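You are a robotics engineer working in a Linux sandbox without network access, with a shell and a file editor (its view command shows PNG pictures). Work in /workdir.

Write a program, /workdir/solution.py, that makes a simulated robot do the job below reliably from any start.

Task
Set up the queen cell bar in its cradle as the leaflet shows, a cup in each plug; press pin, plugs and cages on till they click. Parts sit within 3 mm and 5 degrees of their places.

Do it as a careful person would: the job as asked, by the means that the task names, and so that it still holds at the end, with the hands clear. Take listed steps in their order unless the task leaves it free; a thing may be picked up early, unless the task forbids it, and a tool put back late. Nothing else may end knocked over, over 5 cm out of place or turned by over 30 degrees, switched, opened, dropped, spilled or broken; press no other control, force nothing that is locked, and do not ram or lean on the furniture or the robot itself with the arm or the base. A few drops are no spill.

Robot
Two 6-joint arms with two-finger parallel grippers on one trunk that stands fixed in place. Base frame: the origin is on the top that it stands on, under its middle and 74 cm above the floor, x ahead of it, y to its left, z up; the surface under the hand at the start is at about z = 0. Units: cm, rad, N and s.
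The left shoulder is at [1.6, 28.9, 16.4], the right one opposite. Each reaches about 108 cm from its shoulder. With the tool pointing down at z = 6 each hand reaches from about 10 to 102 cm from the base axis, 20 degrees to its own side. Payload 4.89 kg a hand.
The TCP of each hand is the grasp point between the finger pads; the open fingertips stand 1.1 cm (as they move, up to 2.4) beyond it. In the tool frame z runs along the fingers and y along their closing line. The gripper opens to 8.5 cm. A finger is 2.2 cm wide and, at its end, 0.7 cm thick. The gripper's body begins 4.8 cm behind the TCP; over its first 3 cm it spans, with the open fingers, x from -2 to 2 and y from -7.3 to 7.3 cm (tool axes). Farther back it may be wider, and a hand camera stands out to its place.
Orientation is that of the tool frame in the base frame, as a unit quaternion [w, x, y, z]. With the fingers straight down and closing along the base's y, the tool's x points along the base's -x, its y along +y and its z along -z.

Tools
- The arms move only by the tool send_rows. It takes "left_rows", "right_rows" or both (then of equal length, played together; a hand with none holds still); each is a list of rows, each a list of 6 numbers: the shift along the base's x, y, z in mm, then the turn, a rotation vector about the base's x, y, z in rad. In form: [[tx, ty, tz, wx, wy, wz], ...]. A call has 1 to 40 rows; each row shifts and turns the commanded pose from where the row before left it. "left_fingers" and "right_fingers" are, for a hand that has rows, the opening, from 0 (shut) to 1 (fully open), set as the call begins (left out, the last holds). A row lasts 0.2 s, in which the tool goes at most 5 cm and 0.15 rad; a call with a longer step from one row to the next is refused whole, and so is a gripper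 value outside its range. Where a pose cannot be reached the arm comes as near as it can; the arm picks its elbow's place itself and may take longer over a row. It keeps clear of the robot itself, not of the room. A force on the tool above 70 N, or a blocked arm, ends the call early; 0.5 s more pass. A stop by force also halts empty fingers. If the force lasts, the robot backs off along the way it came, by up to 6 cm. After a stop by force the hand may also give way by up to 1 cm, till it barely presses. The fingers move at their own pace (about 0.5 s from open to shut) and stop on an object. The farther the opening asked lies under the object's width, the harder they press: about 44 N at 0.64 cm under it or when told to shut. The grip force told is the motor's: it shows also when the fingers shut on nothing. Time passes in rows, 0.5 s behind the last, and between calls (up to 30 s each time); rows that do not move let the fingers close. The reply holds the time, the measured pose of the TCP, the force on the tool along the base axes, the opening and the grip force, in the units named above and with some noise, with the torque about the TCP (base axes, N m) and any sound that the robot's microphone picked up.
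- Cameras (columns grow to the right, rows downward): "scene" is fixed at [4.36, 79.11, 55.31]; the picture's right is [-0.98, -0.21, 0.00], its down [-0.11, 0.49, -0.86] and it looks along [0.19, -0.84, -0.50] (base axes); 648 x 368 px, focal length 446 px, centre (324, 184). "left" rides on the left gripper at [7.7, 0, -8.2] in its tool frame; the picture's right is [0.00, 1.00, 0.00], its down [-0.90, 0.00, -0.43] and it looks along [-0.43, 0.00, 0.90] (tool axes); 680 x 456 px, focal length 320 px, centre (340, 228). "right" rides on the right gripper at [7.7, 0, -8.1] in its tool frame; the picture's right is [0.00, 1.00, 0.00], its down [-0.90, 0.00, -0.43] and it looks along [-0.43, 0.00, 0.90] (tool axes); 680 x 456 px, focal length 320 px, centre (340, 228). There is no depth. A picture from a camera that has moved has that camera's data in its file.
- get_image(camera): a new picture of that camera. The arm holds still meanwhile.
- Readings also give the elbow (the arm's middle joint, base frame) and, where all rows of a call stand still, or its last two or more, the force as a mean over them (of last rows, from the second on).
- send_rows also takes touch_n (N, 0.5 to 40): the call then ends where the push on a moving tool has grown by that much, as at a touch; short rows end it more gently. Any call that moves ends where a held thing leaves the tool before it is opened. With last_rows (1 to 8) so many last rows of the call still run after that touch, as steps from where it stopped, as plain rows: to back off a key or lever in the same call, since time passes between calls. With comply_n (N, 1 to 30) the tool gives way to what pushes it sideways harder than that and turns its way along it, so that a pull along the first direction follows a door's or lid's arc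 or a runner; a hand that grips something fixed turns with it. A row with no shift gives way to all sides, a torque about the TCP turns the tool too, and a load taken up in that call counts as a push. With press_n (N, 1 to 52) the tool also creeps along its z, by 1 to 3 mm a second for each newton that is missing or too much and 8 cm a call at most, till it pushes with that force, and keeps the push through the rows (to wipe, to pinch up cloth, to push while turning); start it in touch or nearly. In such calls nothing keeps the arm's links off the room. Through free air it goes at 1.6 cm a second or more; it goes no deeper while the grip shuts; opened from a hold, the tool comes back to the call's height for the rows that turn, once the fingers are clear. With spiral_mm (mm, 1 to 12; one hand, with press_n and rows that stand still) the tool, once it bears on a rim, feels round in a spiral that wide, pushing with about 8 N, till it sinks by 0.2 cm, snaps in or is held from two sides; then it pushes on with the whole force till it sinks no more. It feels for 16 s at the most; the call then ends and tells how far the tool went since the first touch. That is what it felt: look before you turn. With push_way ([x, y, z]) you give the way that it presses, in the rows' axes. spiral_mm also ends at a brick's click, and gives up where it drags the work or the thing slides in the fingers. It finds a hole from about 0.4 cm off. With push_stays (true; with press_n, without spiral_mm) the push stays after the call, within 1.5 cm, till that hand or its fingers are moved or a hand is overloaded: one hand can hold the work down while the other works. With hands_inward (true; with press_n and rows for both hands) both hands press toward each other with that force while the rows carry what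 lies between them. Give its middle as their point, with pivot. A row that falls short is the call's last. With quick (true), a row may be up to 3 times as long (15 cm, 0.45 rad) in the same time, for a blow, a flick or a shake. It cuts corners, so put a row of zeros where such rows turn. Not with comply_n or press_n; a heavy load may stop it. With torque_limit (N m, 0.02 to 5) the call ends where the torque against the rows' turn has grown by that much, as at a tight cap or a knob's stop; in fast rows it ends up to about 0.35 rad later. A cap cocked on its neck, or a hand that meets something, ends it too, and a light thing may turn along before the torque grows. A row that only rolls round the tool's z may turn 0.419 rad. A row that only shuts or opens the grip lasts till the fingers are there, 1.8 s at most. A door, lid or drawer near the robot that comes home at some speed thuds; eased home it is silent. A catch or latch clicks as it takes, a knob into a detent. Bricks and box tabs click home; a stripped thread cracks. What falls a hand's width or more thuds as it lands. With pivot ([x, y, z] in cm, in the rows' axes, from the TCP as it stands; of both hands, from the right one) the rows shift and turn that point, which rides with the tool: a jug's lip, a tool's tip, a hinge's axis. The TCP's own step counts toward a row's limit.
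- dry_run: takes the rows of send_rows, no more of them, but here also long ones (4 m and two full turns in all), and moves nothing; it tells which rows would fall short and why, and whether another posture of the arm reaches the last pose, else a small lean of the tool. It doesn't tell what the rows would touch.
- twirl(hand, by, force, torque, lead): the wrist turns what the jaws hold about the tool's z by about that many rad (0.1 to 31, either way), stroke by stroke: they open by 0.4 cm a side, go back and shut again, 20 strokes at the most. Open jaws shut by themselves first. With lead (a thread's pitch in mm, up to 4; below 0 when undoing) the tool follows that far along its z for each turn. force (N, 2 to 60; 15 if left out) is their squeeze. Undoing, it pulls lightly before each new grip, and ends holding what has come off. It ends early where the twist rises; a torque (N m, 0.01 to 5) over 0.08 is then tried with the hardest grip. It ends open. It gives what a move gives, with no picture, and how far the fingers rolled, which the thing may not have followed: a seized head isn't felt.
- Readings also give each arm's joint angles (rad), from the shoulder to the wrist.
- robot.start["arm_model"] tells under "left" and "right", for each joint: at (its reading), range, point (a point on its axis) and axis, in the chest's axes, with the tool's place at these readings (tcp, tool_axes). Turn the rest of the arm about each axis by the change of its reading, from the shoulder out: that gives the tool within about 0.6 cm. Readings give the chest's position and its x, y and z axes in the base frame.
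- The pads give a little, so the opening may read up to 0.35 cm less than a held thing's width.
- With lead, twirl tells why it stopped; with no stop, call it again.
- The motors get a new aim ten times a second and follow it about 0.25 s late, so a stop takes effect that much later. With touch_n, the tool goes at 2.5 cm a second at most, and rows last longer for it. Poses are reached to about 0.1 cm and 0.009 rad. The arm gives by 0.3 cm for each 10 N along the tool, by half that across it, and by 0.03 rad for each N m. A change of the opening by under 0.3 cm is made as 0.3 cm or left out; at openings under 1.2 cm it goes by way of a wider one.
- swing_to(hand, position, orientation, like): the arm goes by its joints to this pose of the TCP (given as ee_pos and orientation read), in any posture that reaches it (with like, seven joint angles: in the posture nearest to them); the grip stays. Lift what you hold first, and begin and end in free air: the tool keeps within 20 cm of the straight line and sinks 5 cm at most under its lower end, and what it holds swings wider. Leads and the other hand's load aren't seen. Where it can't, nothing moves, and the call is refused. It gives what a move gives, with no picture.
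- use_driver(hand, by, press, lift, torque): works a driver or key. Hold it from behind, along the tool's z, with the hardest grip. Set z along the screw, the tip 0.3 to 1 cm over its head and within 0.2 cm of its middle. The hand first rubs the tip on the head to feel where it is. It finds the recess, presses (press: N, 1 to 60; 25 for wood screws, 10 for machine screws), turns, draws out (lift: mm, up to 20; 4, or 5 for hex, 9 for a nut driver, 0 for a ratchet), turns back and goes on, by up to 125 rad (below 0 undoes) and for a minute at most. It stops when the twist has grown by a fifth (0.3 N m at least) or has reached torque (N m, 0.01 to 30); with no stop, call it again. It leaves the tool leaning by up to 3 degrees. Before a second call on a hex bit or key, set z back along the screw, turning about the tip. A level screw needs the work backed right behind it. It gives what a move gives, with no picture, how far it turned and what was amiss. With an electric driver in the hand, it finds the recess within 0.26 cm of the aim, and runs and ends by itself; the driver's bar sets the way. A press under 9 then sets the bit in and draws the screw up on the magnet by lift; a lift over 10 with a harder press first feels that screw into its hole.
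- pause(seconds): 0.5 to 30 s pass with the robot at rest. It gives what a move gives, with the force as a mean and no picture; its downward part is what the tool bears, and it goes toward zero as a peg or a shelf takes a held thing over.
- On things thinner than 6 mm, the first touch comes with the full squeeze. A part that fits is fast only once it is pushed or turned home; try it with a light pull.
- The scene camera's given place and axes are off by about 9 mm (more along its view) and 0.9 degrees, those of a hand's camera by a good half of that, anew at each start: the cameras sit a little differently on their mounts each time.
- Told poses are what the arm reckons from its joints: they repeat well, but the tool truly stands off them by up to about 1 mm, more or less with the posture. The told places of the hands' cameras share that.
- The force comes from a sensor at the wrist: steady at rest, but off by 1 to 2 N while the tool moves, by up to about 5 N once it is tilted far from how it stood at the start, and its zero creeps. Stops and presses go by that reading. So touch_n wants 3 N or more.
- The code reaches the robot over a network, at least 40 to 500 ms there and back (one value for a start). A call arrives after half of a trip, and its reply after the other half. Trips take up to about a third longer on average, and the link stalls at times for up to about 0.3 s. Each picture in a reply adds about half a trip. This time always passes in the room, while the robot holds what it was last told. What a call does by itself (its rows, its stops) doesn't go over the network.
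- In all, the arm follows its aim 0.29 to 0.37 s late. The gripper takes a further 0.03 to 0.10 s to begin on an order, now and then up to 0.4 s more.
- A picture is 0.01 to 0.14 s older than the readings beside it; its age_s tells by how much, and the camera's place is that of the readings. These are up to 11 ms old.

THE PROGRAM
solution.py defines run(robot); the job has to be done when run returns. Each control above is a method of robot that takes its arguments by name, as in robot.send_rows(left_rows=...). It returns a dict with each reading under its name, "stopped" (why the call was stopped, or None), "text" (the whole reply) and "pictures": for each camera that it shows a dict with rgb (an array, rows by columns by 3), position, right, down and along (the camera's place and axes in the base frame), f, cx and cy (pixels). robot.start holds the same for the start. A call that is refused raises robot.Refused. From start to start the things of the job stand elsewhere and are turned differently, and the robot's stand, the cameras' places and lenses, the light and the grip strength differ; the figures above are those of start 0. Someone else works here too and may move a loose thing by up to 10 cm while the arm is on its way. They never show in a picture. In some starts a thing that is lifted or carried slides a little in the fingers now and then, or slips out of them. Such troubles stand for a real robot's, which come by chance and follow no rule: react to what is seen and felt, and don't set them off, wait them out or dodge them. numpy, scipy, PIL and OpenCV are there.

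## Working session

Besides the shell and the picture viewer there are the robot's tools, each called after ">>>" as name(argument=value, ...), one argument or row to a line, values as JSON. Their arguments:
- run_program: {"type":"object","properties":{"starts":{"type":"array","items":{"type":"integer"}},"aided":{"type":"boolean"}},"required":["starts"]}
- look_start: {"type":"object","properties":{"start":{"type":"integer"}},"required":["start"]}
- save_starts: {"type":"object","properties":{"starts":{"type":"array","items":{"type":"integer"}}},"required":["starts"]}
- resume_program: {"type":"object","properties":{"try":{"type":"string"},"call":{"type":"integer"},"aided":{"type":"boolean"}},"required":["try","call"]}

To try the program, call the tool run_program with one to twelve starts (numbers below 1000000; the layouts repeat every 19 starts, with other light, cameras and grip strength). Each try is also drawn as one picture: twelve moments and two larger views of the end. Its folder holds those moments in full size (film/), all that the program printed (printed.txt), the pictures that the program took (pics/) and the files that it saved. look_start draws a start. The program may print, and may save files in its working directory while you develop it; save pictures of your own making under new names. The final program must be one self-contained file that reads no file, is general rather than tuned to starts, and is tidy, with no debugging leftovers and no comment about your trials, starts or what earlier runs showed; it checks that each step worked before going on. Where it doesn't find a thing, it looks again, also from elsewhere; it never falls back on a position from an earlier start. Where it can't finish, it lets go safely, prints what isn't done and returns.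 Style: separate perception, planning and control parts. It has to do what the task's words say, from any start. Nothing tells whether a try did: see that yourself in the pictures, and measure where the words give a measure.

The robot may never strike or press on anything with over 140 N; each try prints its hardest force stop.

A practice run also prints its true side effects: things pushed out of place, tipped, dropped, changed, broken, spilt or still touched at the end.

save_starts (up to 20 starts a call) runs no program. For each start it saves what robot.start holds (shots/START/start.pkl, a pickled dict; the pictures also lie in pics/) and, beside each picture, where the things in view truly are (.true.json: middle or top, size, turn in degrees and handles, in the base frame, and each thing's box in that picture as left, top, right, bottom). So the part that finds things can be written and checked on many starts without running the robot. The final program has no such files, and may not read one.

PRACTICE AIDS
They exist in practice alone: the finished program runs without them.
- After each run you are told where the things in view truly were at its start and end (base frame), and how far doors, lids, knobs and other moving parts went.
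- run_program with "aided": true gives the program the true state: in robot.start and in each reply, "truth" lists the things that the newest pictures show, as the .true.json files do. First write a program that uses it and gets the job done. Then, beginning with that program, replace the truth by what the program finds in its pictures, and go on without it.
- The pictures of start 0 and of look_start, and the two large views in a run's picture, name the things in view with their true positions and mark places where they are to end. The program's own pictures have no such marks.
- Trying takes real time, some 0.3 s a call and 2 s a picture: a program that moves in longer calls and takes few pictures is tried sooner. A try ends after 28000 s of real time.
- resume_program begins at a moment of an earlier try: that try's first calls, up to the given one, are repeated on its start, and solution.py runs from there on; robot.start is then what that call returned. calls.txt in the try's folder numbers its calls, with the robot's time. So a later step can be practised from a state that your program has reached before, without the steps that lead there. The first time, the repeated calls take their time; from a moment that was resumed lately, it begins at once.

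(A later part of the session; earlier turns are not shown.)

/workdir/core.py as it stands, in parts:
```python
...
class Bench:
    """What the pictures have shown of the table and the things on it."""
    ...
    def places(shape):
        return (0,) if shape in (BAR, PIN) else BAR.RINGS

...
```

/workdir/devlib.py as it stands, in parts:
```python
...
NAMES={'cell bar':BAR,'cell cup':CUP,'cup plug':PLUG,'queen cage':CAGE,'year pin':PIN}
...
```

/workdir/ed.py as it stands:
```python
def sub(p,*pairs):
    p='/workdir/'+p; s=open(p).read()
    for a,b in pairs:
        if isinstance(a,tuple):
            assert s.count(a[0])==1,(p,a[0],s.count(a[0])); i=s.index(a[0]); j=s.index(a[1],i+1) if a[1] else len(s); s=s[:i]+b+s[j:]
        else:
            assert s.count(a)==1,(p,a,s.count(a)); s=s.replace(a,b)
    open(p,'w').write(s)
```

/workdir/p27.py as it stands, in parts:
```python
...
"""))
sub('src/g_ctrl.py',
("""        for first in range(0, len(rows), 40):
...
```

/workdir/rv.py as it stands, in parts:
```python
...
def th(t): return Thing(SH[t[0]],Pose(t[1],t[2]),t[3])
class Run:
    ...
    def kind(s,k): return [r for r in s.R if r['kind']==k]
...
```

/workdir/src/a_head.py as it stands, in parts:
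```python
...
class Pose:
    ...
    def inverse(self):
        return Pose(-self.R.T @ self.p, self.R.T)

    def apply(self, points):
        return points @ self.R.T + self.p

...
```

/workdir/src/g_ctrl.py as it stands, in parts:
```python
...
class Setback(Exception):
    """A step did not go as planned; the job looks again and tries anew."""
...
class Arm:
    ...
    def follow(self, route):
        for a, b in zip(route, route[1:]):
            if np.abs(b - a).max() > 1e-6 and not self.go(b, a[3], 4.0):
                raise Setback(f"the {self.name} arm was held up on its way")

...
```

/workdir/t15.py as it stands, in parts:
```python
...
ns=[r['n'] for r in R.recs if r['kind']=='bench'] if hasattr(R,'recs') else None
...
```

```bash
cd /workdir && for s in 42 49 50 58; do echo "=== $s"; grep -B9 -A9 SETBACK runs/028_start$s/log.txt | cut -c1-260; done; ls runs/028_start50 runs/028_start50/film
```

```text
=== 42
    send 153.2 left {'left_fingers': 1.0} -> [40.25, -14.83, 17.87] F [-0.7, -0.4, 0.7] w 8.53 0.0 {} 
  bar seen [22, 23, 24] off [ 0.05  0.03 -0.06  0.    0.    0.  ] sup 0.71 in=True rise -0.05 
PLAN t=167.8 pin seat [ 37.48 -10.04   2.8 ] loose 1/14 0.3s left seat at [ 24.91 -32.81   0.79] st 0 m=1.82 g=-1.06 w=1.58 pick [-71. -35.] 1.51 o=2.9 place [90. 55.] 1.38 o=2.9
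    send 171.1 left {'left_fingers': 0.3388235294117647} -> [34.15, -7.64, 18.42] F [-0.3, 0.5, 0.1] w 2.92 0.1 {} 
  locate_resting #25 pin off [-0.  0. -0.  0.  0. -0.] sup 0.60 ev 1.50 st 0 0.0s  
  locate_resting #25 pin off [-0.22  0.65 -0.    0.    0.    0.  ] sup 0.44 ev 0.07 st 0 0.0s  
    send 179.0 left {'touch_n': 6} -> [24.39, -31.22, 3.75] F [-1.1, 1.0, -0.4] w 2.92 0.0 {} 
    send 181.2 left {'touch_n': 5} -> [24.4, -31.23, 2.71] F [-0.8, 1.2, -0.9] w 2.92 0.0 {} 
    send 183.3 left {'left_fingers': 0.0} -> [24.4, -31.23, 2.71] F [-1.2, 1.1, -1.0] w 0.0 19.7 {} 
SETBACK 183.3 #25 the fingers shut to 0.00 cm on what should be 1.58 cm wide
    send 185.1 left {'left_fingers': 0.3388235294117647} -> [24.4, -31.23, 2.71] F [-0.9, 1.3, -0.6] w 2.88 0.1 {} 
SEARCH ALL pin
  search_round pin [ 20. -66.   0.] 1 1 -> False #27 []
  search_round pin [ 20. -44.   0.] 1 1 -> False #28 []
  search_round pin [ 20. -22.   0.] 1 1 -> True #29 ['[ 20.6  -25.45   0.79] st 0 ']
PLAN t=217.3 pin seat [ 37.48 -10.04   2.8 ] loose 1/14 0.5s right seat at [ 20.6  -25.45   0.79] st 0 m=2.11 g=-1.06 w=1.58 pick [-66. -35.] 1.74 o=2.9 place [-90.  55.] 1.44 o=2.9
    send 220.4 right {'right_fingers': 0.3388235294117647} -> [24.67, -19.24, 14.34] F [-1.5, -2.7, -1.5] w 2.84 0.1 {} 
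  locate_resting #30 pin off [-0.  0.  0.  0.  0.  0.] sup 0.75 ev 2.83 st 0 0.0s  
  locate_resting #30 pin off [-0.27  0.64  0.   -0.   -0.   -0.01] sup 0.52 ev 0.84 st 0 0.0s  
=== 49
survey done 79.2 ['bar', 'cage', 'cage', 'cage', 'cage', 'cup', 'cup', 'cup', 'cup', 'pin', 'plug', 'plug', 'plug', 'plug']
PLAN t=79.2 bar seat [37.5  -0.03  2.6 ] loose 1/14 0.0s left seat at [51.94  5.66  0.5 ] st 1 m=3.84 g=-0.00 w=2.5 pick [-88.   0.] 1.91 o=3.8 place [-90.   0.] 1.93 o=3.8
    send 90.0 left {'left_fingers': 0.44705882352941173} -> [37.63, 0.03, 11.22] F [-0.2, 0.2, 0.7] w 3.8 0.0 {} 
  locate_resting #21 bar off [-0.    0.09  0.   -0.    0.   -0.  ] sup 0.65 ev 23.11 st 1 0.1s  
    send 95.8 left {'touch_n': 6} -> [51.96, 5.71, 3.48] F [0.1, 0.3, 0.0] w 3.8 0.0 {} 
    send 98.8 left {'touch_n': 5} -> [51.96, 5.7, 2.35] F [0.4, 0.3, 0.6] w 3.8 0.0 {} 
    send 99.9 left {'touch_n': 5} -> [51.96, 5.7, 2.47] F [-0.1, 0.1, 0.2] w 3.8 0.1 {} 
    send 101.6 left {'left_fingers': 0.21176470588235294} -> [51.96, 5.7, 2.47] F [0.1, 0.3, 0.2] w 2.53 34.3 {} 
    send 102.9 left {} -> [51.97, 5.68, 5.5] F [0.1, 0.5, -0.3] w 1.79 0.1 {} stopped in row 3 (left hand): the held thing left the tool; the commanded pose is now the measured one
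SETBACK 102.9 #21 lifting it was cut short
FALLEN bar [51.94  5.73  3.53] #21
    send 109.3 left {'left_fingers': 1.0} -> [56.65, 2.94, 22.33] F [-0.5, 0.2, -1.1] w 8.51 0.0 {} 
  find_anyhow bar [22, 23, 24] 7s [51.96  5.71  0.5 ] axis [0. 0. 1.] 
  search_round bar [51.94  5.73  3.53] 1 5 -> True #24 ['[51.96  5.71  0.5 ] st 1 ']
PLAN t=122.0 bar seat [37.5  -0.03  2.6 ] loose 1/14 0.1s left seat at [51.96  5.71  0.5 ] st 1 m=3.84 g=-0.00 w=2.5 pick [-88.   0.] 1.91 o=3.8 place [-90.   0.] 1.93 o=3.8
    send 131.3 left {'left_fingers': 0.44705882352941173} -> [45.86, 9.95, 21.64] F [0.7, 0.1, 0.5] w 3.84 0.1 {} 
  locate_resting #25 bar off [-0.02  0.02  0.   -0.    0.   -0.  ] sup 0.66 ev 24.47 st 1 0.1s  
    send 138.2 left {'touch_n': 6} -> [51.89, 5.76, 3.41] F [-0.1, 0.0, 0.5] w 3.84 0.1 {} 
    send 143.3 left {'touch_n': 5} -> [51.93, 5.71, 2.46] F [0.4, 0.3, 0.5] w 3.84 0.0 {} 
=== 50
  press_on h=-0.04 clicked=True
PLAN t=305.2 plug seat [ 32.5  -44.51   3.7 ] loose 4/12 0.9s right seat at [ 25.85 -29.74   1.1 ] st 1 m=3.30 g=-0.60 w=2.1 pick [15. 15.] 1.95 o=3.4 place [-30.  15.] 1.95 o=3.4
    send 310.6 right {'right_fingers': 0.4} -> [27.01, -29.43, 9.22] F [-0.3, -0.2, -1.6] w 3.41 0.1 {} 
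  locate_resting #30 plug off [-0. -0.  0. -0.  0. -0.] sup 0.80 ev 2.16 st 1 0.1s  
  locate_resting #30 plug off [ 0.02  0.    0.   -0.    0.   -0.  ] sup 0.61 ev 1.16 st -1 0.1s  
    send 315.9 right {'touch_n': 6} -> [25.79, -29.74, 4.43] F [-1.3, 0.3, -1.3] w 3.41 0.0 {} 
    send 318.1 right {'touch_n': 5} -> [25.56, -29.73, 3.41] F [-1.0, 0.2, -1.5] w 3.41 0.0 {} 
    send 319.7 right {'touch_n': 5} -> [25.52, -29.84, 3.5] F [-0.6, 0.2, -1.5] w 3.41 0.1 {} 
    send 321.6 right {'right_fingers': 0.15294117647058825} -> [25.54, -29.83, 3.5] F [-0.7, 0.2, -1.6] w 1.27 0.1 {} 
SETBACK 321.6 #30 the fingers shut to 1.27 cm on what should be 2.10 cm wide
    send 323.6 right {'right_fingers': 0.4} -> [25.54, -29.83, 3.49] F [-0.5, 0.2, -1.6] w 3.41 0.0 {} 
PLAN t=325.6 plug seat [ 32.5  -44.51   3.7 ] loose 4/12 0.8s right seat at [47.73  1.66  1.1 ] st 1 m=3.18 g=-0.48 w=2.1 pick [30. -0.] 1.95 o=3.4 place [-60.   0.] 1.71 o=3.4
  locate_resting #32 plug off [-0.  0.  0.  0. -0. -0.] sup 0.83 ev 2.27 st 1 0.1s  
  locate_resting #32 plug off [ 0.04  0.02  0.   -0.    0.   -0.  ] sup 0.63 ev 1.27 st -1 0.1s  
    send 336.5 right {'touch_n': 6} -> [47.65, 1.7, 4.28] F [-0.1, 0.6, 0.1] w 3.41 0.1 {} 
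    send 340.2 right {'touch_n': 5} -> [47.69, 1.71, 3.29] F [-0.1, 0.4, 0.5] w 3.41 0.0 {} 
    send 342.8 right {'right_fingers': 0.15294117647058825} -> [47.69, 1.71, 3.29] F [-0.4, 0.2, 0.3] w 2.08 26.4 {} 
  locate_held #33 plug off [-0.08  0.01  0.    0.   -0.    0.  ] sup 0.53 ev 0.58 st 1 0.1s  GUESS 
    send 354.9 right {'touch_n': 4} -> [32.47, -44.55, 8.15] F [0.1, 0.3, 0.0] w 2.08 26.3 {} 
--
PLAN t=366.8 plug seat [ 32.5  -38.51   3.7 ] loose 3/11 0.6s right seat at [35.5   7.16  1.1 ] st 1 m=3.39 g=-0.48 w=2.1 pick [75. -0.] 1.94 o=3.4 place [-75.   0.] 1.92 o=3.4
    send 374.6 right {'right_fingers': 0.4} -> [35.34, 7.12, 9.28] F [-0.1, -0.2, -0.9] w 3.35 0.1 {} 
  locate_resting #34 plug off [ 0. -0.  0.  0.  0. -0.] sup 0.85 ev 2.41 st 1 0.1s  
  locate_resting #34 plug off [ 0.02  0.04  0.   -0.    0.   -0.  ] sup 0.66 ev 1.44 st -1 0.1s  
    send 377.2 right {'right_fingers': 0.4} -> [35.34, 7.12, 9.28] F [-0.2, 0.1, -0.5] w 3.35 0.0 {} 
    send 381.6 right {'touch_n': 6} -> [35.44, 7.28, 4.26] F [0.2, -0.3, 0.0] w 3.35 0.1 {} 
    send 388.4 right {'touch_n': 5} -> [35.48, 7.22, 3.27] F [-0.3, -0.1, 0.0] w 3.35 0.1 {} 
    send 391.0 right {'right_fingers': 0.15294117647058825} -> [35.48, 7.22, 3.27] F [-0.3, 0.3, -0.1] w 2.08 26.3 {} 
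    send 394.8 right {} -> [35.47, 7.17, 10.0] F [-0.2, 0.0, -0.6] w 1.27 0.1 {} stopped in row 2 (right hand): the held thing left the tool; the commanded pose is now the measured one
SETBACK 394.8 #34 the right arm was held up on its way
FALLEN plug [35.47  7.16  7.83] #34
    send 401.6 right {'right_fingers': 1.0} -> [38.15, 11.86, 14.34] F [-0.9, 0.4, -1.0] w 8.53 0.1 {} 
  search_round plug [35.47  7.16  7.83] 3 5 -> True #35 ['[37.08 14.93  1.1 ] st 1 ']
PLAN t=401.6 plug seat [ 32.5  -38.51   3.7 ] loose 3/11 1.1s right seat at [ 17.67 -25.53   1.1 ] st 1 m=3.11 g=-0.60 w=2.1 pick [75. 15.] 1.80 o=3.4 place [45. 15.] 1.91 o=3.4
    send 405.5 right {'right_fingers': 0.4} -> [38.15, 11.86, 14.33] F [-0.8, 0.2, -0.7] w 3.41 0.1 {} 
  locate_resting #36 plug off [-0. -0.  0.  0.  0. -0.] sup 0.77 ev 1.99 st 1 0.1s  
  locate_resting #36 plug off [ 0.01  0.02  0.    0.    0.   -0.  ] sup 0.58 ev 0.96 st -1 0.1s  
    send 415.0 right {'touch_n': 6} -> [17.62, -25.48, 4.41] F [-0.7, 0.8, 0.0] w 3.41 0.0 {} 
    send 418.9 right {'touch_n': 5} -> [17.55, -25.78, 3.52] F [-0.7, 0.8, -0.4] w 3.41 0.0 {} 
=== 58
    send 122.5 left {'press_n': 11.4, 'push_way': [0, 0, -1]} -> [37.54, -19.99, 5.07] F [-1.9, 2.9, 11.0] w 2.48 35.1 {} 
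  press_home bar ok=True h=-0.04 clicked=False lateral [-0.01  0.01]
    send 124.6 left {'left_fingers': 0.44705882352941173} -> [37.54, -19.98, 5.07] F [-0.2, -0.2, -0.3] w 3.85 0.1 {} 
    send 130.5 left {'left_fingers': 1.0} -> [40.27, -24.72, 17.94] F [-1.1, -0.5, -0.9] w 8.51 0.0 {} 
  bar seen [22, 23, 24] off [-0.04 -0.02 -0.09 -0.01  0.   -0.  ] sup 0.76 in=True rise -0.08 
PLAN t=143.9 pin seat [ 37.47 -20.01   2.8 ] loose 1/13 9.5s right RELOC at [ 20.39 -44.06   0.79] st 0 m=2.78 g=-0.65 w=1.58 pick [-70.  60.] 1.53 o=2.9 place [45. 60.] 1.90 o=2.9
    send 160.0 right {'right_fingers': 0.3388235294117647} -> [8.57, -13.32, 60.02] F [0.7, 0.1, 0.1] w 2.89 0.1 {} 
    send 173.3 right {'right_fingers': 1.0} -> [23.02, -48.8, 14.31] F [0.0, -0.6, -0.4] w 8.47 0.0 {} 
  search_round pin [ 20.39 -44.06   0.79] 1 5 -> True #26 ['[ 27.59 -46.24   0.79] st 0 ']
SETBACK 173.3 #26 it is not where it was seen
PLAN t=173.3 pin seat [ 37.47 -20.01   2.8 ] loose 1/13 8.5s right RELOC at [ 27.59 -46.24   0.79] st 0 m=3.69 g=0.03 w=1.58 pick [161. -15.] 1.72 o=2.9 place [ 45. -15.] 1.95 o=2.9
    send 184.1 right {'right_fingers': 0.3388235294117647} -> [23.02, -48.8, 14.31] F [0.2, -0.6, -0.4] w 2.96 0.1 {} 
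    send 192.9 right {'right_fingers': 0.3388235294117647} -> [27.57, -46.21, 8.69] F [0.3, -0.8, 0.2] w 2.96 0.1 {} 
  locate_resting #27 pin off [ 0. -0. -0.  0.  0. -0.] sup 0.85 ev 4.10 st 0 0.0s  
  locate_resting #27 pin off [-0.65  0.23  0.    0.    0.    0.  ] sup 0.63 ev 1.90 st 0 0.0s  
    send 194.8 right {'right_fingers': 0.3388235294117647} -> [27.57, -46.21, 8.69] F [0.2, -0.7, 0.5] w 2.96 0.1 {} 
    send 198.4 right {'touch_n': 6} -> [27.55, -46.24, 3.64] F [0.5, -0.7, -0.2] w 2.96 0.0 {} 
    send 204.2 right {'touch_n': 5} -> [27.55, -46.27, 2.67] F [0.8, -0.3, 0.5] w 2.96 0.1 {} 
    send 205.4 right {'touch_n': 5} -> [27.46, -46.24, 2.69] F [0.2, -0.4, 0.6] w 2.96 0.1 {} 
runs/028_start50:
calls.txt
film
film.png
log.txt
pics
printed.txt
rec.pkl
solution.py

runs/028_start50/film:
00_0s.png
01_38s.png
02_77s.png
03_124s.png
04_182s.png
05_255s.png
06_357s.png
07_492s.png
08_643s.png
09_793s.png
10_928s.png
11_1082s.png
```

View /workdir/runs/028_start50/film.png

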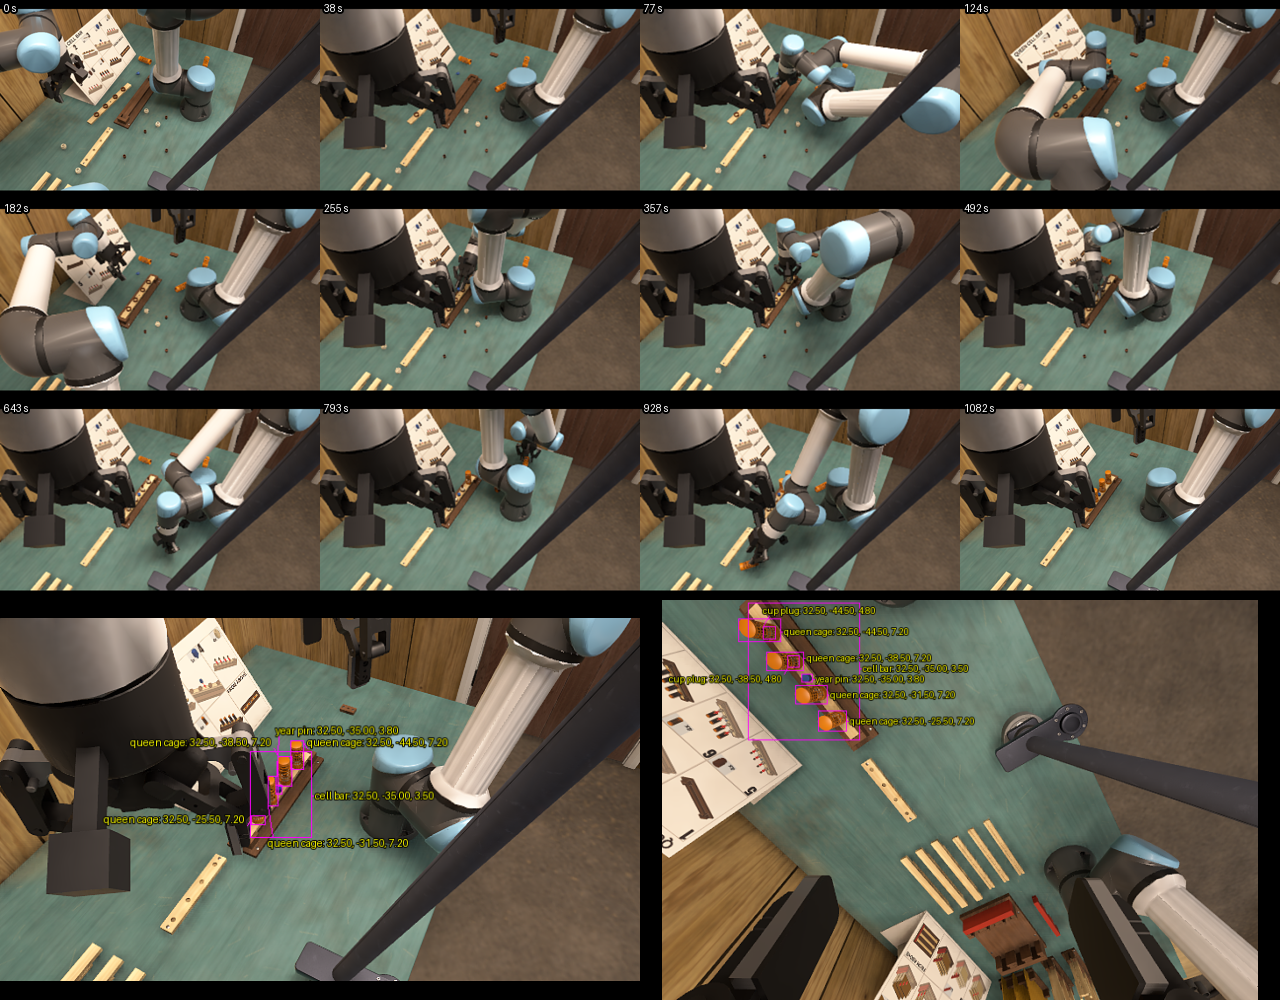

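```bash
cd /workdir && cat > t36.py <<'EOF'
from rv import *
import collections
W=collections.defaultdict(list)
for d in sorted(glob.glob('runs/027_*')+glob.glob('runs/024_*')):
    R=Run(os.path.basename(d)); ns=sorted(R.V)
    if len(ns)<40: continue
    b=R.kind('bench')[-1]; c=th(b['fixed'][0]).pose
    last={}
    for n in ns[-3:]:
        for t in R.V[n]['truth'] or []:
            if t['name'] in NAMES:
                l=c.inverse().apply(np.array(t['centre'])); last[t['name'],round(l[0])]=(l,t['tilt'])
    for (nm,x),(l,tilt) in last.items():
        sh=NAMES[nm]; off=np.hypot(np.abs(l[0]-np.array(Bench.places(sh))).min(),l[1]); W[nm].append((off,l[2],tilt,os.path.basename(d)))
for nm,r in W.items():
    a=np.array([x[:3] for x in r]); print(nm,len(a),'off max',a[:,0].max().round(2),'z',a[:,1].min(),a[:,1].max(),'tilt',collections.Counter(a[:,2].round()).most_common())
EOF
python t36.py
```

```text
cell bar 23 off max 10.85 z 2.6 3.5 tilt [(np.float64(0.0), 22), (np.float64(7.0), 1)]
cell cup 100 off max 25.75 z 0.9 6.2 tilt [(np.float64(0.0), 97), (np.float64(1.0), 2), (np.float64(2.0), 1)]
cup plug 92 off max 31.7 z 1.1 4.8 tilt [(np.float64(0.0), 88), (np.float64(1.0), 2), (np.float64(2.0), 2)]
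queen cage 105 off max 38.04 z 1.4999999999999998 12.8 tilt [(np.float64(0.0), 84), (np.float64(91.0), 17), (np.float64(1.0), 3), (np.float64(4.0), 1)]
year pin 23 off max 13.71 z 0.8 3.8 tilt [(np.float64(0.0), 22), (np.float64(90.0), 1)]
```

```bash
cd /workdir && sed -i 's/for n in ns\[-3:\]:/for n in (ns[-3:] if "is set up" in open(d+"\/printed.txt").read() else []):/; s/^    for (nm,x),(l,tilt) in last.items():/    for (nm,x),(l,tilt) in last.items():\n        if l[2]<3 or l[2]>9: continue/' t36.py && cat >> t36.py <<'EOF'
print([x for r in W.values() for x in r if x[2]>=2 or x[0]>0.15])
EOF
python t36.py
```

```text
cell bar 21 off max 0.1 z 3.4999999999999996 3.5 tilt [(np.float64(0.0), 21)]
cell cup 94 off max 0.18 z 6.199999999999999 6.2 tilt [(np.float64(0.0), 91), (np.float64(1.0), 2), (np.float64(2.0), 1)]
cup plug 85 off max 0.11 z 4.799999999999999 4.8 tilt [(np.float64(0.0), 81), (np.float64(1.0), 2), (np.float64(2.0), 2)]
queen cage 84 off max 0.11 z 7.199999999999999 7.2 tilt [(np.float64(0.0), 84)]
year pin 21 off max 0.1 z 3.7999999999999994 3.8 tilt [(np.float64(0.0), 21)]
[(np.float64(0.02872249652164667), np.float64(6.2), 2, '024_start29'), (np.float64(0.1597767935885897), np.float64(6.2), 0, '024_start30'), (np.float64(0.17577270046126317), np.float64(6.2), 0, '027_start43'), (np.float64(0.02872249652164667), np.float64(4.8), 2, '024_start29'), (np.float64(0.07806099416721576), np.float64(4.8), 2, '024_start29')]
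```

```bash
cd /workdir && python - <<'EOF'
from ed import sub
sub('src/g_ctrl.py',
 ('''raise Setback(f"the {self.name} arm was held up on its way")''','''raise Setback(f"the {self.name} arm fell short ({self.readings['stopped'] or 'no stop was told'})")'''))
EOF
python build.py rec.py; awk 'length>120 {print FILENAME": "$0}' src/*.py; python -c "import core"; cp -r src src_028
```

```text
(no output)
```

>>> run_program(
  starts=[59,60,61,62,63,64,65,66,67,68,69,70],
  aided=false,
)

```text
start 59: the program ran to its end; ended at 893 s after 545 calls; force stops 0; side effects: none; picture: runs/029_start59/film.png
truly, at the start (base frame, cm): cell bar middle [29.5, -9.6, 0.9], turned -96.0 degrees; cell cup middle [35.2, 27.3, 0.9], turned 179.0 degrees; cell cup middle [50.7, 26.0, 0.9], turned 65.0 degrees; cup plug middle [26.0, 16.7, 1.1], turned 78.0 degrees; queen cage middle [23.8, -30.8, 1.5], turned 42.0 degrees; cup plug middle [25.6, 21.7, 1.1], turned -88.0 degrees; queen cage middle [18.8, -12.6, 1.5], turned 46.0 degrees; cup plug middle [20.6, -2.3, 1.1], turned 69.0 degrees; queen cage middle [22.8, -45.7, 1.5], turned -70.0 degrees; cup plug middle [45.3, 29.2, 1.1], turned -167.0 degrees; queen cage middle [43.0, -4.2, 1.5], turned 94.0 degrees; year pin middle [37.3, -39.1, 0.8], turned -56.0 degrees; leaflet middle [65.4, -2.3, 13.3], turned -91.0 degrees
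truly, at the end (base frame, cm): cell bar middle [37.5, -5.0, 3.5], turned -90.0 degrees; cell cup middle [37.5, -14.6, 6.2], turned 135.0 degrees; cell cup middle [37.5, -1.5, 6.2], turned 159.0 degrees; cell cup middle [37.5, -8.6, 6.2], turned -37.0 degrees; cell cup middle [37.6, 4.5, 6.2], turned 110.0 degrees; cup plug middle [37.5, -1.5, 4.8], turned 31.0 degrees; queen cage middle [37.5, -8.5, 7.2], turned 43.0 degrees; cup plug middle [37.5, -8.5, 4.8], turned -149.0 degrees; queen cage middle [37.5, -14.5, 7.2], turned 29.0 degrees; cup plug middle [37.5, 4.5, 4.8], turned 67.0 degrees; queen cage middle [37.5, -1.5, 7.2], turned 162.0 degrees; cup plug middle [37.5, -14.5, 4.8], turned 133.0 degrees; queen cage middle [37.5, 4.5, 7.2], turned 16.0 degrees; year pin middle [37.5, -5.0, 3.8], turned -93.0 degrees
While seating a cup: the fingers shut to 0.99 cm on what should be 1.18 cm wide.
The cell bar is set up.

start 60: the program ran to its end; ended at 802 s after 546 calls; force stops 0; side effects: none; picture: runs/029_start60/film.png
truly, at the start (base frame, cm): cell bar middle [43.5, -24.4, 0.9], turned -90.0 degrees; cell cup middle [42.9, 27.3, 0.9], turned 112.0 degrees; cell cup middle [24.9, 21.4, 0.9], turned -162.0 degrees; cell cup middle [12.9, 11.0, 0.9], turned 135.0 degrees; cup plug middle [2.7, 12.4, 1.1], turned 78.0 degrees; queen cage middle [33.0, -30.6, 1.5], turned 57.0 degrees; cup plug middle [52.0, 37.5, 1.1], turned -162.0 degrees; queen cage middle [10.4, -10.6, 1.5], turned -150.0 degrees; cup plug middle [29.2, 25.5, 1.1], turned 119.0 degrees; cup plug middle [43.9, -3.6, 1.1], turned 8.0 degrees; queen cage middle [19.3, -25.8, 1.5], turned 83.0 degrees; year pin middle [25.8, -6.4, 0.8], turned 173.0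 degrees; leaflet middle [58.5, -8.9, 13.3], turned -87.0 degrees
truly, at the end (base frame, cm): cell bar middle [32.5, -5.0, 3.5], turned -90.0 degrees; cell cup middle [32.5, -14.5, 6.2], turned 67.0 degrees; cell cup middle [32.5, -1.4, 6.2], turned 135.0 degrees; cell cup middle [32.6, -8.5, 6.2], turned -137.0 degrees; cup plug middle [32.5, 4.5, 4.8], turned 17.0 degrees; queen cage middle [32.5, -14.5, 7.2], turned 43.0 degrees; cup plug middle [32.5, -14.5, 4.8], turned 123.0 degrees; queen cage middle [32.5, 4.5, 7.2], turned 48.0 degrees; cup plug middle [32.5, -8.5, 4.8], turned 45.0 degrees; queen cage middle [32.5, -1.5, 7.2], turned 61.0 degrees; cup plug middle [32.5, -1.5, 4.8], turned -40.0 degrees; queen cage middle [32.5, -8.5, 7.2], turned 46.0 degrees; year pin middle [32.5, -5.0, 3.8], turned -76.0 degrees
While seating a cup: the left arm fell short (stopped in row 3 (left hand): the held thing left the tool; the commanded pose is now the measured one).
The cell bar is set up.

start 61: the program ran to its end; ended at 684 s after 483 calls; force stops 0; side effects: none; picture: runs/029_start61/film.png
truly, at the start (base frame, cm): cell bar middle [22.6, -12.1, 0.9], turned 62.0 degrees; cell cup middle [55.7, 19.1, 0.9], turned 100.0 degrees; cell cup middle [16.6, 8.1, 0.9], turned -32.0 degrees; cell cup middle [21.8, 34.0, 0.9], turned 35.0 degrees; cell cup middle [32.9, 31.1, 0.9], turned 75.0 degrees; cup plug middle [24.7, 5.6, 1.1], turned -41.0 degrees; queen cage middle [44.3, -16.1, 1.5], turned 60.0 degrees; cup plug middle [30.2, 9.2, 1.1], turned 129.0 degrees; queen cage middle [31.1, -44.3, 1.5], turned 159.0 degrees; cup plug middle [38.0, 25.7, 1.1], turned 116.0 degrees; queen cage middle [43.1, -28.8,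 1.5], turned 12.0 degrees; cup plug middle [23.4, 15.5, 1.1], turned -111.0 degrees; queen cage middle [45.5, -38.7, 1.5], turned 172.0 degrees; year pin middle [24.9, -32.8, 0.8], turned -72.0 degrees; leaflet middle [63.9, -19.5, 13.3], turned -96.0 degrees; top bar middle [49.9, 50.5, 0.9], turned -90.0 degrees
truly, at the end (base frame, cm): cell bar middle [37.5, -10.0, 3.5], turned 90.0 degrees; cell cup middle [37.5, -0.5, 6.2], turned 47.0 degrees; cell cup middle [37.5, -6.5, 6.2], turned 30.0 degrees; queen cage middle [37.5, -13.5, 7.2], turned 32.0 degrees; cup plug middle [37.5, -6.5, 4.8], turned 85.0 degrees; queen cage middle [37.5, -0.5, 7.2], turned 56.0 degrees; cup plug middle [37.5, -0.5, 4.8], turned 72.0 degrees; queen cage middle [37.5, -6.5, 7.2], turned 179.0 degrees; cup plug middle [37.5, -13.5, 4.8], turned -156.0 degrees; queen cage middle [37.5, -19.5, 7.2], turned -59.0 degrees; year pin middle [37.5, -10.0, 3.8], turned 91.0 degrees
While seating a cup: the fingers shut to 1.01 cm on what should be 1.18 cm wide.
The cell bar is set up.

start 62: the program ran to its end; ended at 2110 s after 822 calls; force stops 1, the hardest at 70 N; side effects: none; picture: runs/029_start62/film.png
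truly, at the start (base frame, cm): cell bar middle [23.5, 5.4, 0.9], turned 79.0 degrees; cell cup middle [41.5, 5.1, 0.9], turned -69.0 degrees; cell cup middle [13.8, 21.1, 0.9], turned 59.0 degrees; cell cup middle [15.7, 27.4, 0.9], turned 10.0 degrees; cell cup middle [17.4, 16.1, 0.9], turned -94.0 degrees; cup plug middle [43.6, 31.0, 1.1], turned 52.0 degrees; queen cage middle [31.8, -34.2, 1.5], turned -110.0 degrees; cup plug middle [26.2, 31.0, 1.1], turned -150.0 degrees; queen cage middle [19.8, -17.3, 1.5], turned -5.0 degrees; cup plug middle [47.2, 22.5, 1.1], turned -116.0 degrees; cup plug middle [14.9, 3.6, 1.1], turned 111.0 degrees; queen cage middle [38.2, -25.1, 1.5], turned 18.0 degrees; year pin middle [18.1, -28.7, 0.8], turned 107.0 degrees; leaflet middle [57.6, -3.1, 13.3], turned -98.0 degrees
truly, at the end (base frame, cm): cell bar middle [32.5, -5.0, 3.5], turned 90.0 degrees; cell cup middle [32.5, 4.5, 6.2], turned 60.0 degrees; queen cage middle [32.5, -8.5, 7.2], turned 30.0 degrees; cup plug middle [32.5, 4.5, 4.8], turned -90.0 degrees; queen cage middle [32.5, -14.5, 7.2], turned -63.0 degrees; queen cage middle [4.4, -5.5, 1.4], turned 162.0 degrees; cup plug middle [32.5, -1.5, 4.8], turned 126.0 degrees; queen cage middle [32.5, -1.5, 7.2], turned 61.0 degrees; year pin middle [32.5, -5.0, 3.8], turned 137.0 degrees
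While seating a cage: it is not home yet.
While seating a cage: it is not where it was seen.
While seating a cage: no hand has room to take it.
While seating a cage: no hand has room to take it.
While seating a cage: no hand has room to take it.
While seating a cage: no hand has room to take it.
While seating a cage: no hand has room to take it.
While seating a cage: no hand has room to take it.
While seating a cage: no hand has room to take it.
While seating a cage: no hand has room to take it.
While seating a cage: no hand has room to take it.
While seating a cage: no hand has room to take it.
While seating a cage: no hand has room to take it.
While seating a cage: no hand has room to take it.
While seating a cage: no hand has room to take it.
While seating a cage: no hand has room to take it.
While seating a cage: no hand has room to take it.
Stopped: a cage could not be seated.  Not seated: 1 x cage.

start 63: the program ran to its end; ended at 919 s after 517 calls; force stops 0; side effects: none; picture: runs/029_start63/film.png
truly, at the start (base frame, cm): cell bar middle [20.1, 0.2, 0.9], turned -98.0 degrees; cell cup middle [49.0, -3.6, 0.9], turned -100.0 degrees; cup plug middle [49.1, 24.9, 1.1], turned -51.0 degrees; queen cage middle [28.6, -11.0, 1.5], turned -110.0 degrees; cup plug middle [44.6, 26.0, 1.1], turned 12.0 degrees; queen cage middle [38.5, -23.5, 1.5], turned 51.0 degrees; cup plug middle [37.4, 22.5, 1.1], turned 95.0 degrees; queen cage middle [25.9, -43.5, 1.5], turned 161.0 degrees; cup plug middle [47.1, 12.3, 1.1], turned -55.0 degrees; queen cage middle [49.6, -20.2, 1.5], turned -94.0 degrees; year pin middle [42.6, -14.9, 0.8], turned -18.0 degrees; leaflet middle [64.7, 6.6, 13.3], turned -95.0 degrees; top bar middle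 [49.9, 60.5, 0.9], turned -90.0 degrees; top bar middle [44.6, 60.5, 0.9], turned -90.0 degrees
truly, at the end (base frame, cm): cell bar middle [37.5, 0.0, 3.5], turned -90.0 degrees; cell cup middle [37.5, -9.6, 6.2], turned -115.0 degrees; cell cup middle [37.6, -3.5, 6.2], turned 77.0 degrees; cell cup middle [37.5, 3.4, 6.2], turned 171.0 degrees; cell cup middle [37.5, 9.5, 6.2], turned 138.0 degrees; cup plug middle [37.5, -3.5, 4.8], turned -126.0 degrees; queen cage middle [37.5, 3.5, 7.2], turned 91.0 degrees; cup plug middle [37.5, -9.5, 4.8], turned -48.0 degrees; queen cage middle [37.5, -3.5, 7.2], turned 58.0 degrees; cup plug middle [37.5, 9.5, 4.8], turned 69.0 degrees; queen cage middle [37.5, 9.5, 7.2], turned 41.0 degrees; cup plug middle [37.5, 3.5, 4.8], turned -115.0 degrees; queen cage middle [37.5, -9.5, 7.2], turned 46.0 degrees; year pin middle [37.5, 0.0, 3.8], turned 75.0 degrees
The cell bar is set up.

start 64: the program ran to its end; ended at 706 s after 474 calls; force stops 0; side effects: none; picture: runs/029_start64/film.png
truly, at the start (base frame, cm): cell bar middle [22.2, 19.7, 0.9], turned -100.0 degrees; cell cup middle [54.0, -8.7, 0.9], turned -116.0 degrees; cell cup middle [20.1, -4.9, 0.9], turned 9.0 degrees; cell cup middle [46.1, 4.1, 0.9], turned 126.0 degrees; cell cup middle [48.1, -1.0, 0.9], turned 98.0 degrees; cup plug middle [34.9, 25.4, 1.1], turned 143.0 degrees; queen cage middle [21.0, -11.1, 1.5], turned 29.0 degrees; cup plug middle [30.6, 1.9, 1.1], turned 93.0 degrees; queen cage middle [51.7, -16.3, 1.5], turned 134.0 degrees; cup plug middle [45.3, 32.3, 1.1], turned 29.0 degrees; queen cage middle [44.3, -7.2, 1.5], turned 64.0 degrees; cup plug middle [30.1, -18.9, 1.1], turned 163.0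 degrees; queen cage middle [36.9, -41.6, 1.5], turned 167.0 degrees; year pin middle [50.8, -38.1, 0.8], turned 92.0 degrees; leaflet middle [68.1, -12.6, 13.3], turned -89.0 degrees; top bar middle [49.9, 50.5, 0.9], turned -90.0 degrees
truly, at the end (base frame, cm): cell bar middle [37.5, -10.0, 3.5], turned -90.0 degrees; cell cup middle [37.5, -0.5, 6.2], turned -85.0 degrees; cell cup middle [37.5, -6.5, 6.2], turned 127.0 degrees; cell cup middle [37.5, -19.4, 6.2], turned 84.0 degrees; queen cage middle [37.5, -13.5, 7.2], turned 164.0 degrees; cup plug middle [37.5, -0.5, 4.8], turned 138.0 degrees; queen cage middle [37.5, -19.5, 7.2], turned -47.0 degrees; queen cage middle [37.5, -6.5, 7.2], turned 28.0 degrees; cup plug middle [37.5, -13.5, 4.8], turned -138.0 degrees; queen cage middle [37.5, -0.5, 7.2], turned 32.0 degrees; year pin middle [37.5, -10.0, 3.8], turned -89.0 degrees
The cell bar is set up.

start 65: the program ran to its end; ended at 776 s after 478 calls; force stops 0; side effects: none; picture: runs/029_start65/film.png
truly, at the start (base frame, cm): cell bar middle [21.4, -15.1, 0.9], turned 102.0 degrees; cell cup middle [48.3, 29.8, 0.9], turned 106.0 degrees; cell cup middle [47.0, 35.8, 0.9], turned -50.0 degrees; cup plug middle [8.5, -3.2, 1.1], turned 170.0 degrees; queen cage middle [41.1, -16.6, 1.5], turned 77.0 degrees; cup plug middle [47.1, 12.7, 1.1], turned 152.0 degrees; queen cage middle [19.4, -35.0, 1.5], turned -179.0 degrees; cup plug middle [21.6, 6.0, 1.1], turned -68.0 degrees; queen cage middle [44.3, -26.2, 1.5], turned 24.0 degrees; cup plug middle [16.9, 16.2, 1.1], turned 166.0 degrees; queen cage middle [39.5, 0.3, 1.5], turned -68.0 degrees; year pin middle [35.7, -28.0, 0.8], turned 51.0 degrees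; leaflet middle [61.8, 1.0, 13.3], turned -93.0 degrees
truly, at the end (base frame, cm): cell bar middle [32.5, 0.0, 3.5], turned 90.0 degrees; cell cup middle [32.5, -3.4, 6.2], turned 34.0 degrees; queen cage middle [32.5, -9.5, 7.2], turned 29.0 degrees; cup plug middle [32.5, -9.5, 4.8], turned 167.0 degrees; queen cage middle [32.5, 9.5, 7.2], turned 19.0 degrees; cup plug middle [32.5, -3.5, 4.8], turned -54.0 degrees; queen cage middle [32.5, 3.5, 7.2], turned 61.0 degrees; queen cage middle [32.5, -3.5, 7.2], turned 46.0 degrees; year pin middle [32.5, 0.0, 3.8], turned -77.0 degrees
The cell bar is set up.

start 66: the program ran to its end; ended at 732 s after 459 calls; force stops 0; side effects: none; picture: runs/029_start66/film.png
truly, at the start (base frame, cm): cell bar middle [13.9, -3.5, 0.9], turned -111.0 degrees; cell cup middle [46.0, 27.0, 0.9], turned -30.0 degrees; cell cup middle [50.5, -6.4, 0.9], turned 101.0 degrees; cup plug middle [27.1, 41.5, 1.1], turned 136.0 degrees; queen cage middle [50.3, -24.1, 1.5], turned 2.0 degrees; cup plug middle [53.0, 28.3, 1.1], turned -177.0 degrees; queen cage middle [20.1, -30.0, 1.5], turned 158.0 degrees; cup plug middle [35.8, 35.3, 1.1], turned 175.0 degrees; queen cage middle [46.0, 12.6, 1.5], turned 38.0 degrees; cup plug middle [32.1, 20.9, 1.1], turned -127.0 degrees; queen cage middle [41.5, -20.9, 1.5], turned -80.0 degrees; leaflet middle [66.8, 8.9, 13.3], turned -90.0 degrees
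truly, at the end (base frame, cm): cell bar middle [37.5, 0.0, 3.5], turned -90.0 degrees; cell cup middle [37.5, -9.5, 6.2], turned -76.0 degrees; cell cup middle [37.5, -3.5, 6.2], turned -84.0 degrees; cell cup middle [37.5, 9.5, 6.2], turned -176.0 degrees; cell cup middle [37.5, 3.6, 6.2], turned 101.0 degrees; cup plug middle [37.5, 9.5, 4.8], turned 121.0 degrees; queen cage middle [37.5, -3.5, 7.2], turned 61.0 degrees; cup plug middle [37.5, -3.5, 4.8], turned 109.0 degrees; queen cage middle [37.5, 9.5, 7.2], turned 44.0 degrees; cup plug middle [37.5, 3.5, 4.8], turned 85.0 degrees; queen cage middle [37.5, -9.5, 7.2], turned 76.0 degrees; cup plug middle [37.5, -9.5, 4.8], turned -171.0 degrees; queen cage middle [37.5, 3.5, 7.2], turned 45.0 degrees; year pin middle [37.5, 0.0, 3.8], turned -90.0 degrees
The cell bar is set up.

start 67: the program ran to its end; ended at 753 s after 466 calls; force stops 0; side effects: none; picture: runs/029_start67/film.png
truly, at the start (base frame, cm): cell bar middle [11.0, -20.7, 0.9], turned 132.0 degrees; cell cup middle [40.1, 9.4, 0.9], turned 72.0 degrees; cell cup middle [43.1, 4.5, 0.9], turned 1.0 degrees; cup plug middle [17.6, 8.4, 1.1], turned -81.0 degrees; queen cage middle [42.2, -16.4, 1.5], turned 139.0 degrees; cup plug middle [43.7, 26.9, 1.1], turned -74.0 degrees; queen cage middle [22.6, -40.1, 1.5], turned 10.0 degrees; cup plug middle [24.3, 35.0, 1.1], turned -89.0 degrees; queen cage middle [31.2, -24.8, 1.5], turned -104.0 degrees; cup plug middle [21.7, -5.3, 1.1], turned 76.0 degrees; queen cage middle [39.9, -2.1, 1.5], turned 43.0 degrees; year pin middle [26.3, -14.6, 0.8], turned 155.0 degrees; leaflet middle [60.2, -10.9, 13.3], turned -93.0 degrees; top bar middle [44.9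, 55.5, 0.9], turned -90.0 degrees; top bar middle [39.6, 55.5, 0.9], turned -90.0 degrees; top bar middle [34.3, 55.5, 0.9], turned -90.0 degrees
truly, at the end (base frame, cm): cell bar middle [32.5, -5.0, 3.5], turned 90.0 degrees; cell cup middle [32.5, -14.5, 6.2], turned 57.0 degrees; cell cup middle [32.5, -8.5, 6.2], turned -176.0 degrees; cell cup middle [32.6, 4.5, 6.2], turned -141.0 degrees; cell cup middle [32.5, -1.5, 6.2], turned 2.0 degrees; cup plug middle [32.5, -8.5, 4.8], turned -111.0 degrees; queen cage middle [32.5, -1.5, 7.2], turned 61.0 degrees; cup plug middle [32.5, -14.5, 4.8], turned -135.0 degrees; queen cage middle [32.5, -14.5, 7.2], turned 27.0 degrees; cup plug middle [32.5, 4.5, 4.8], turned -89.0 degrees; queen cage middle [32.5, 4.5, 7.2], turned 0.0 degrees; cup plug middle [32.5, -1.5, 4.8], turned 61.0 degrees; queen cage middle [32.5, -8.5, 7.2], turned 46.0 degrees; year pin middle [32.5, -5.0, 3.8], turned -124.0 degrees
The cell bar is set up.

start 68: the program ran to its end; ended at 727 s after 449 calls; force stops 0; side effects: none; picture: runs/029_start68/film.png
truly, at the start (base frame, cm): cell bar middle [51.9, 5.7, 0.9], turned 92.0 degrees; cell cup middle [21.0, 40.4, 0.9], turned 146.0 degrees; cell cup middle [52.5, 24.3, 0.9], turned 20.0 degrees; cell cup middle [44.9, 31.9, 0.9], turned -9.0 degrees; cell cup middle [34.7, 42.2, 0.9], turned 141.0 degrees; cup plug middle [20.8, 29.0, 1.1], turned 68.0 degrees; queen cage middle [41.1, -23.1, 1.5], turned 11.0 degrees; cup plug middle [9.7, 25.5, 1.1], turned 142.0 degrees; queen cage middle [52.9, -34.9, 1.5], turned 20.0 degrees; cup plug middle [44.0, -5.4, 1.1], turned -31.0 degrees; queen cage middle [29.5, -4.2, 1.5], turned -112.0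 degrees; cup plug middle [32.6, 13.5, 1.1], turned -96.0 degrees; queen cage middle [49.1, -26.5, 1.5], turned -106.0 degrees; year pin middle [42.6, -36.4, 0.8], turned -19.0 degrees; leaflet middle [66.8, 0.2, 13.3], turned -93.0 degrees
truly, at the end (base frame, cm): cell bar middle [37.5, 0.0, 3.5], turned 90.0 degrees; cell cup middle [37.4, 9.5, 6.2], turned -153.0 degrees; cell cup middle [37.5, -9.5, 6.2], turned 4.0 degrees; cell cup middle [37.5, -3.5, 6.2], turned -9.0 degrees; cell cup middle [37.5, 3.5, 6.2], turned -145.0 degrees; cup plug middle [37.5, 3.5, 4.8], turned -172.0 degrees; queen cage middle [37.5, 9.5, 7.2], turned 31.0 degrees; cup plug middle [37.5, 9.5, 4.8], turned -127.0 degrees; queen cage middle [37.5, -3.5, 7.2], turned 47.0 degrees; cup plug middle [37.5, -9.5, 4.8], turned -31.0 degrees; queen cage middle [37.5, 3.5, 7.2], turned 46.0 degrees; cup plug middle [37.5, -3.5, 4.8], turned -52.0 degrees; queen cage middle [37.5, -9.5, 7.2], turned 29.0 degrees; year pin middle [37.5, 0.0, 3.8], turned -24.0 degrees
While seating a pin: the fingers shut to 0.00 cm on what should be 1.58 cm wide.
The cell bar is set up.

start 69: the program ran to its end; ended at 859 s after 523 calls; force stops 0; side effects: none; picture: runs/029_start69/film.png
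truly, at the start (base frame, cm): cell bar middle [44.1, -27.1, 0.9], turned -97.0 degrees; cell cup middle [21.0, -19.8, 0.9], turned -84.0 degrees; cell cup middle [22.7, -5.8, 0.9], turned -159.0 degrees; cell cup middle [16.0, -30.7, 0.9], turned -1.0 degrees; cup plug middle [35.5, 7.2, 1.1], turned 119.0 degrees; queen cage middle [12.4, -74.4, 1.5], turned 97.0 degrees; cup plug middle [17.6, -25.5, 1.1], turned 89.0 degrees; queen cage middle [14.7, -62.3, 1.5], turned 94.0 degrees; cup plug middle [25.8, -29.7, 1.1], turned -38.0 degrees; queen cage middle [17.0, -51.1, 1.5], turned -118.0 degrees; cup plug middle [47.7, 1.7, 1.1], turned 59.0 degrees; queen cage middle [43.9, -60.8, 1.5], turned -5.0 degrees; year pin middle [42.5, -50.1, 0.8], turned 49.0 degrees; leaflet middle [60.3, -42.7, 13.3], turned -87.0 degrees
truly, at the end (base frame, cm): cell bar middle [32.5, -35.0, 3.5], turned -90.0 degrees; queen cage middle [32.5, -38.5, 7.2], turned 45.0 degrees; queen cage middle [32.5, -31.5, 7.2], turned 59.0 degrees; cup plug middle [32.5, -44.5, 4.8], turned -84.0 degrees; queen cage middle [32.5, -25.5, 7.2], turned 45.0 degrees; cup plug middle [32.5, -38.5, 4.8], turned -46.0 degrees; queen cage middle [32.5, -44.5, 7.2], turned 61.0 degrees; year pin middle [32.5, -35.0, 3.8], turned -89.0 degrees
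The cell bar is set up.

start 70: the program ran to its end; ended at 938 s after 543 calls; force stops 0; side effects: none; picture: runs/029_start70/film.png
truly, at the start (base frame, cm): cell bar middle [12.6, -24.2, 0.9], turned -148.0 degrees; cup plug middle [24.5, 19.7, 1.1], turned 65.0 degrees; queen cage middle [42.6, -49.2, 1.5], turned -167.0 degrees; cup plug middle [62.9, 18.4, 1.1], turned 103.0 degrees; queen cage middle [35.6, -35.2, 1.5], turned 161.0 degrees; cup plug middle [46.8, 19.5, 1.1], turned 45.0 degrees; queen cage middle [39.6, -41.0, 1.5], turned -177.0 degrees; cup plug middle [18.4, 0.5, 1.1], turned 151.0 degrees; queen cage middle [53.6, -54.0, 1.5], turned -3.0 degrees; year pin middle [44.7, -21.7, 0.8], turned -85.0 degrees; leaflet middle [58.6, -15.8, 13.3], turned -88.0 degrees
truly, at the end (base frame, cm): cell bar middle [37.5, -10.0, 3.5], turned -90.0 degrees; cell cup middle [37.5, -0.5, 6.2], turned 100.0 degrees; cup plug middle [37.5, -13.5, 4.8], turned 81.0 degrees; queen cage middle [37.5, -13.5, 7.2], turned 75.0 degrees; cup plug middle [37.5, -0.5, 4.8], turned 58.0 degrees; queen cage middle [37.5, -0.5, 7.2], turned 77.0 degrees; queen cage middle [37.5, -6.5, 7.2], turned 86.0 degrees; cup plug middle [37.5, -6.5, 4.8], turned 166.0 degrees; queen cage middle [37.5, -19.5, 7.2], turned 61.0 degrees; year pin middle [37.5, -10.0, 3.8], turned -140.0 degrees
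While seating a pin: the fingers shut to 0.00 cm on what should be 1.58 cm wide.
The cell bar is set up.
```

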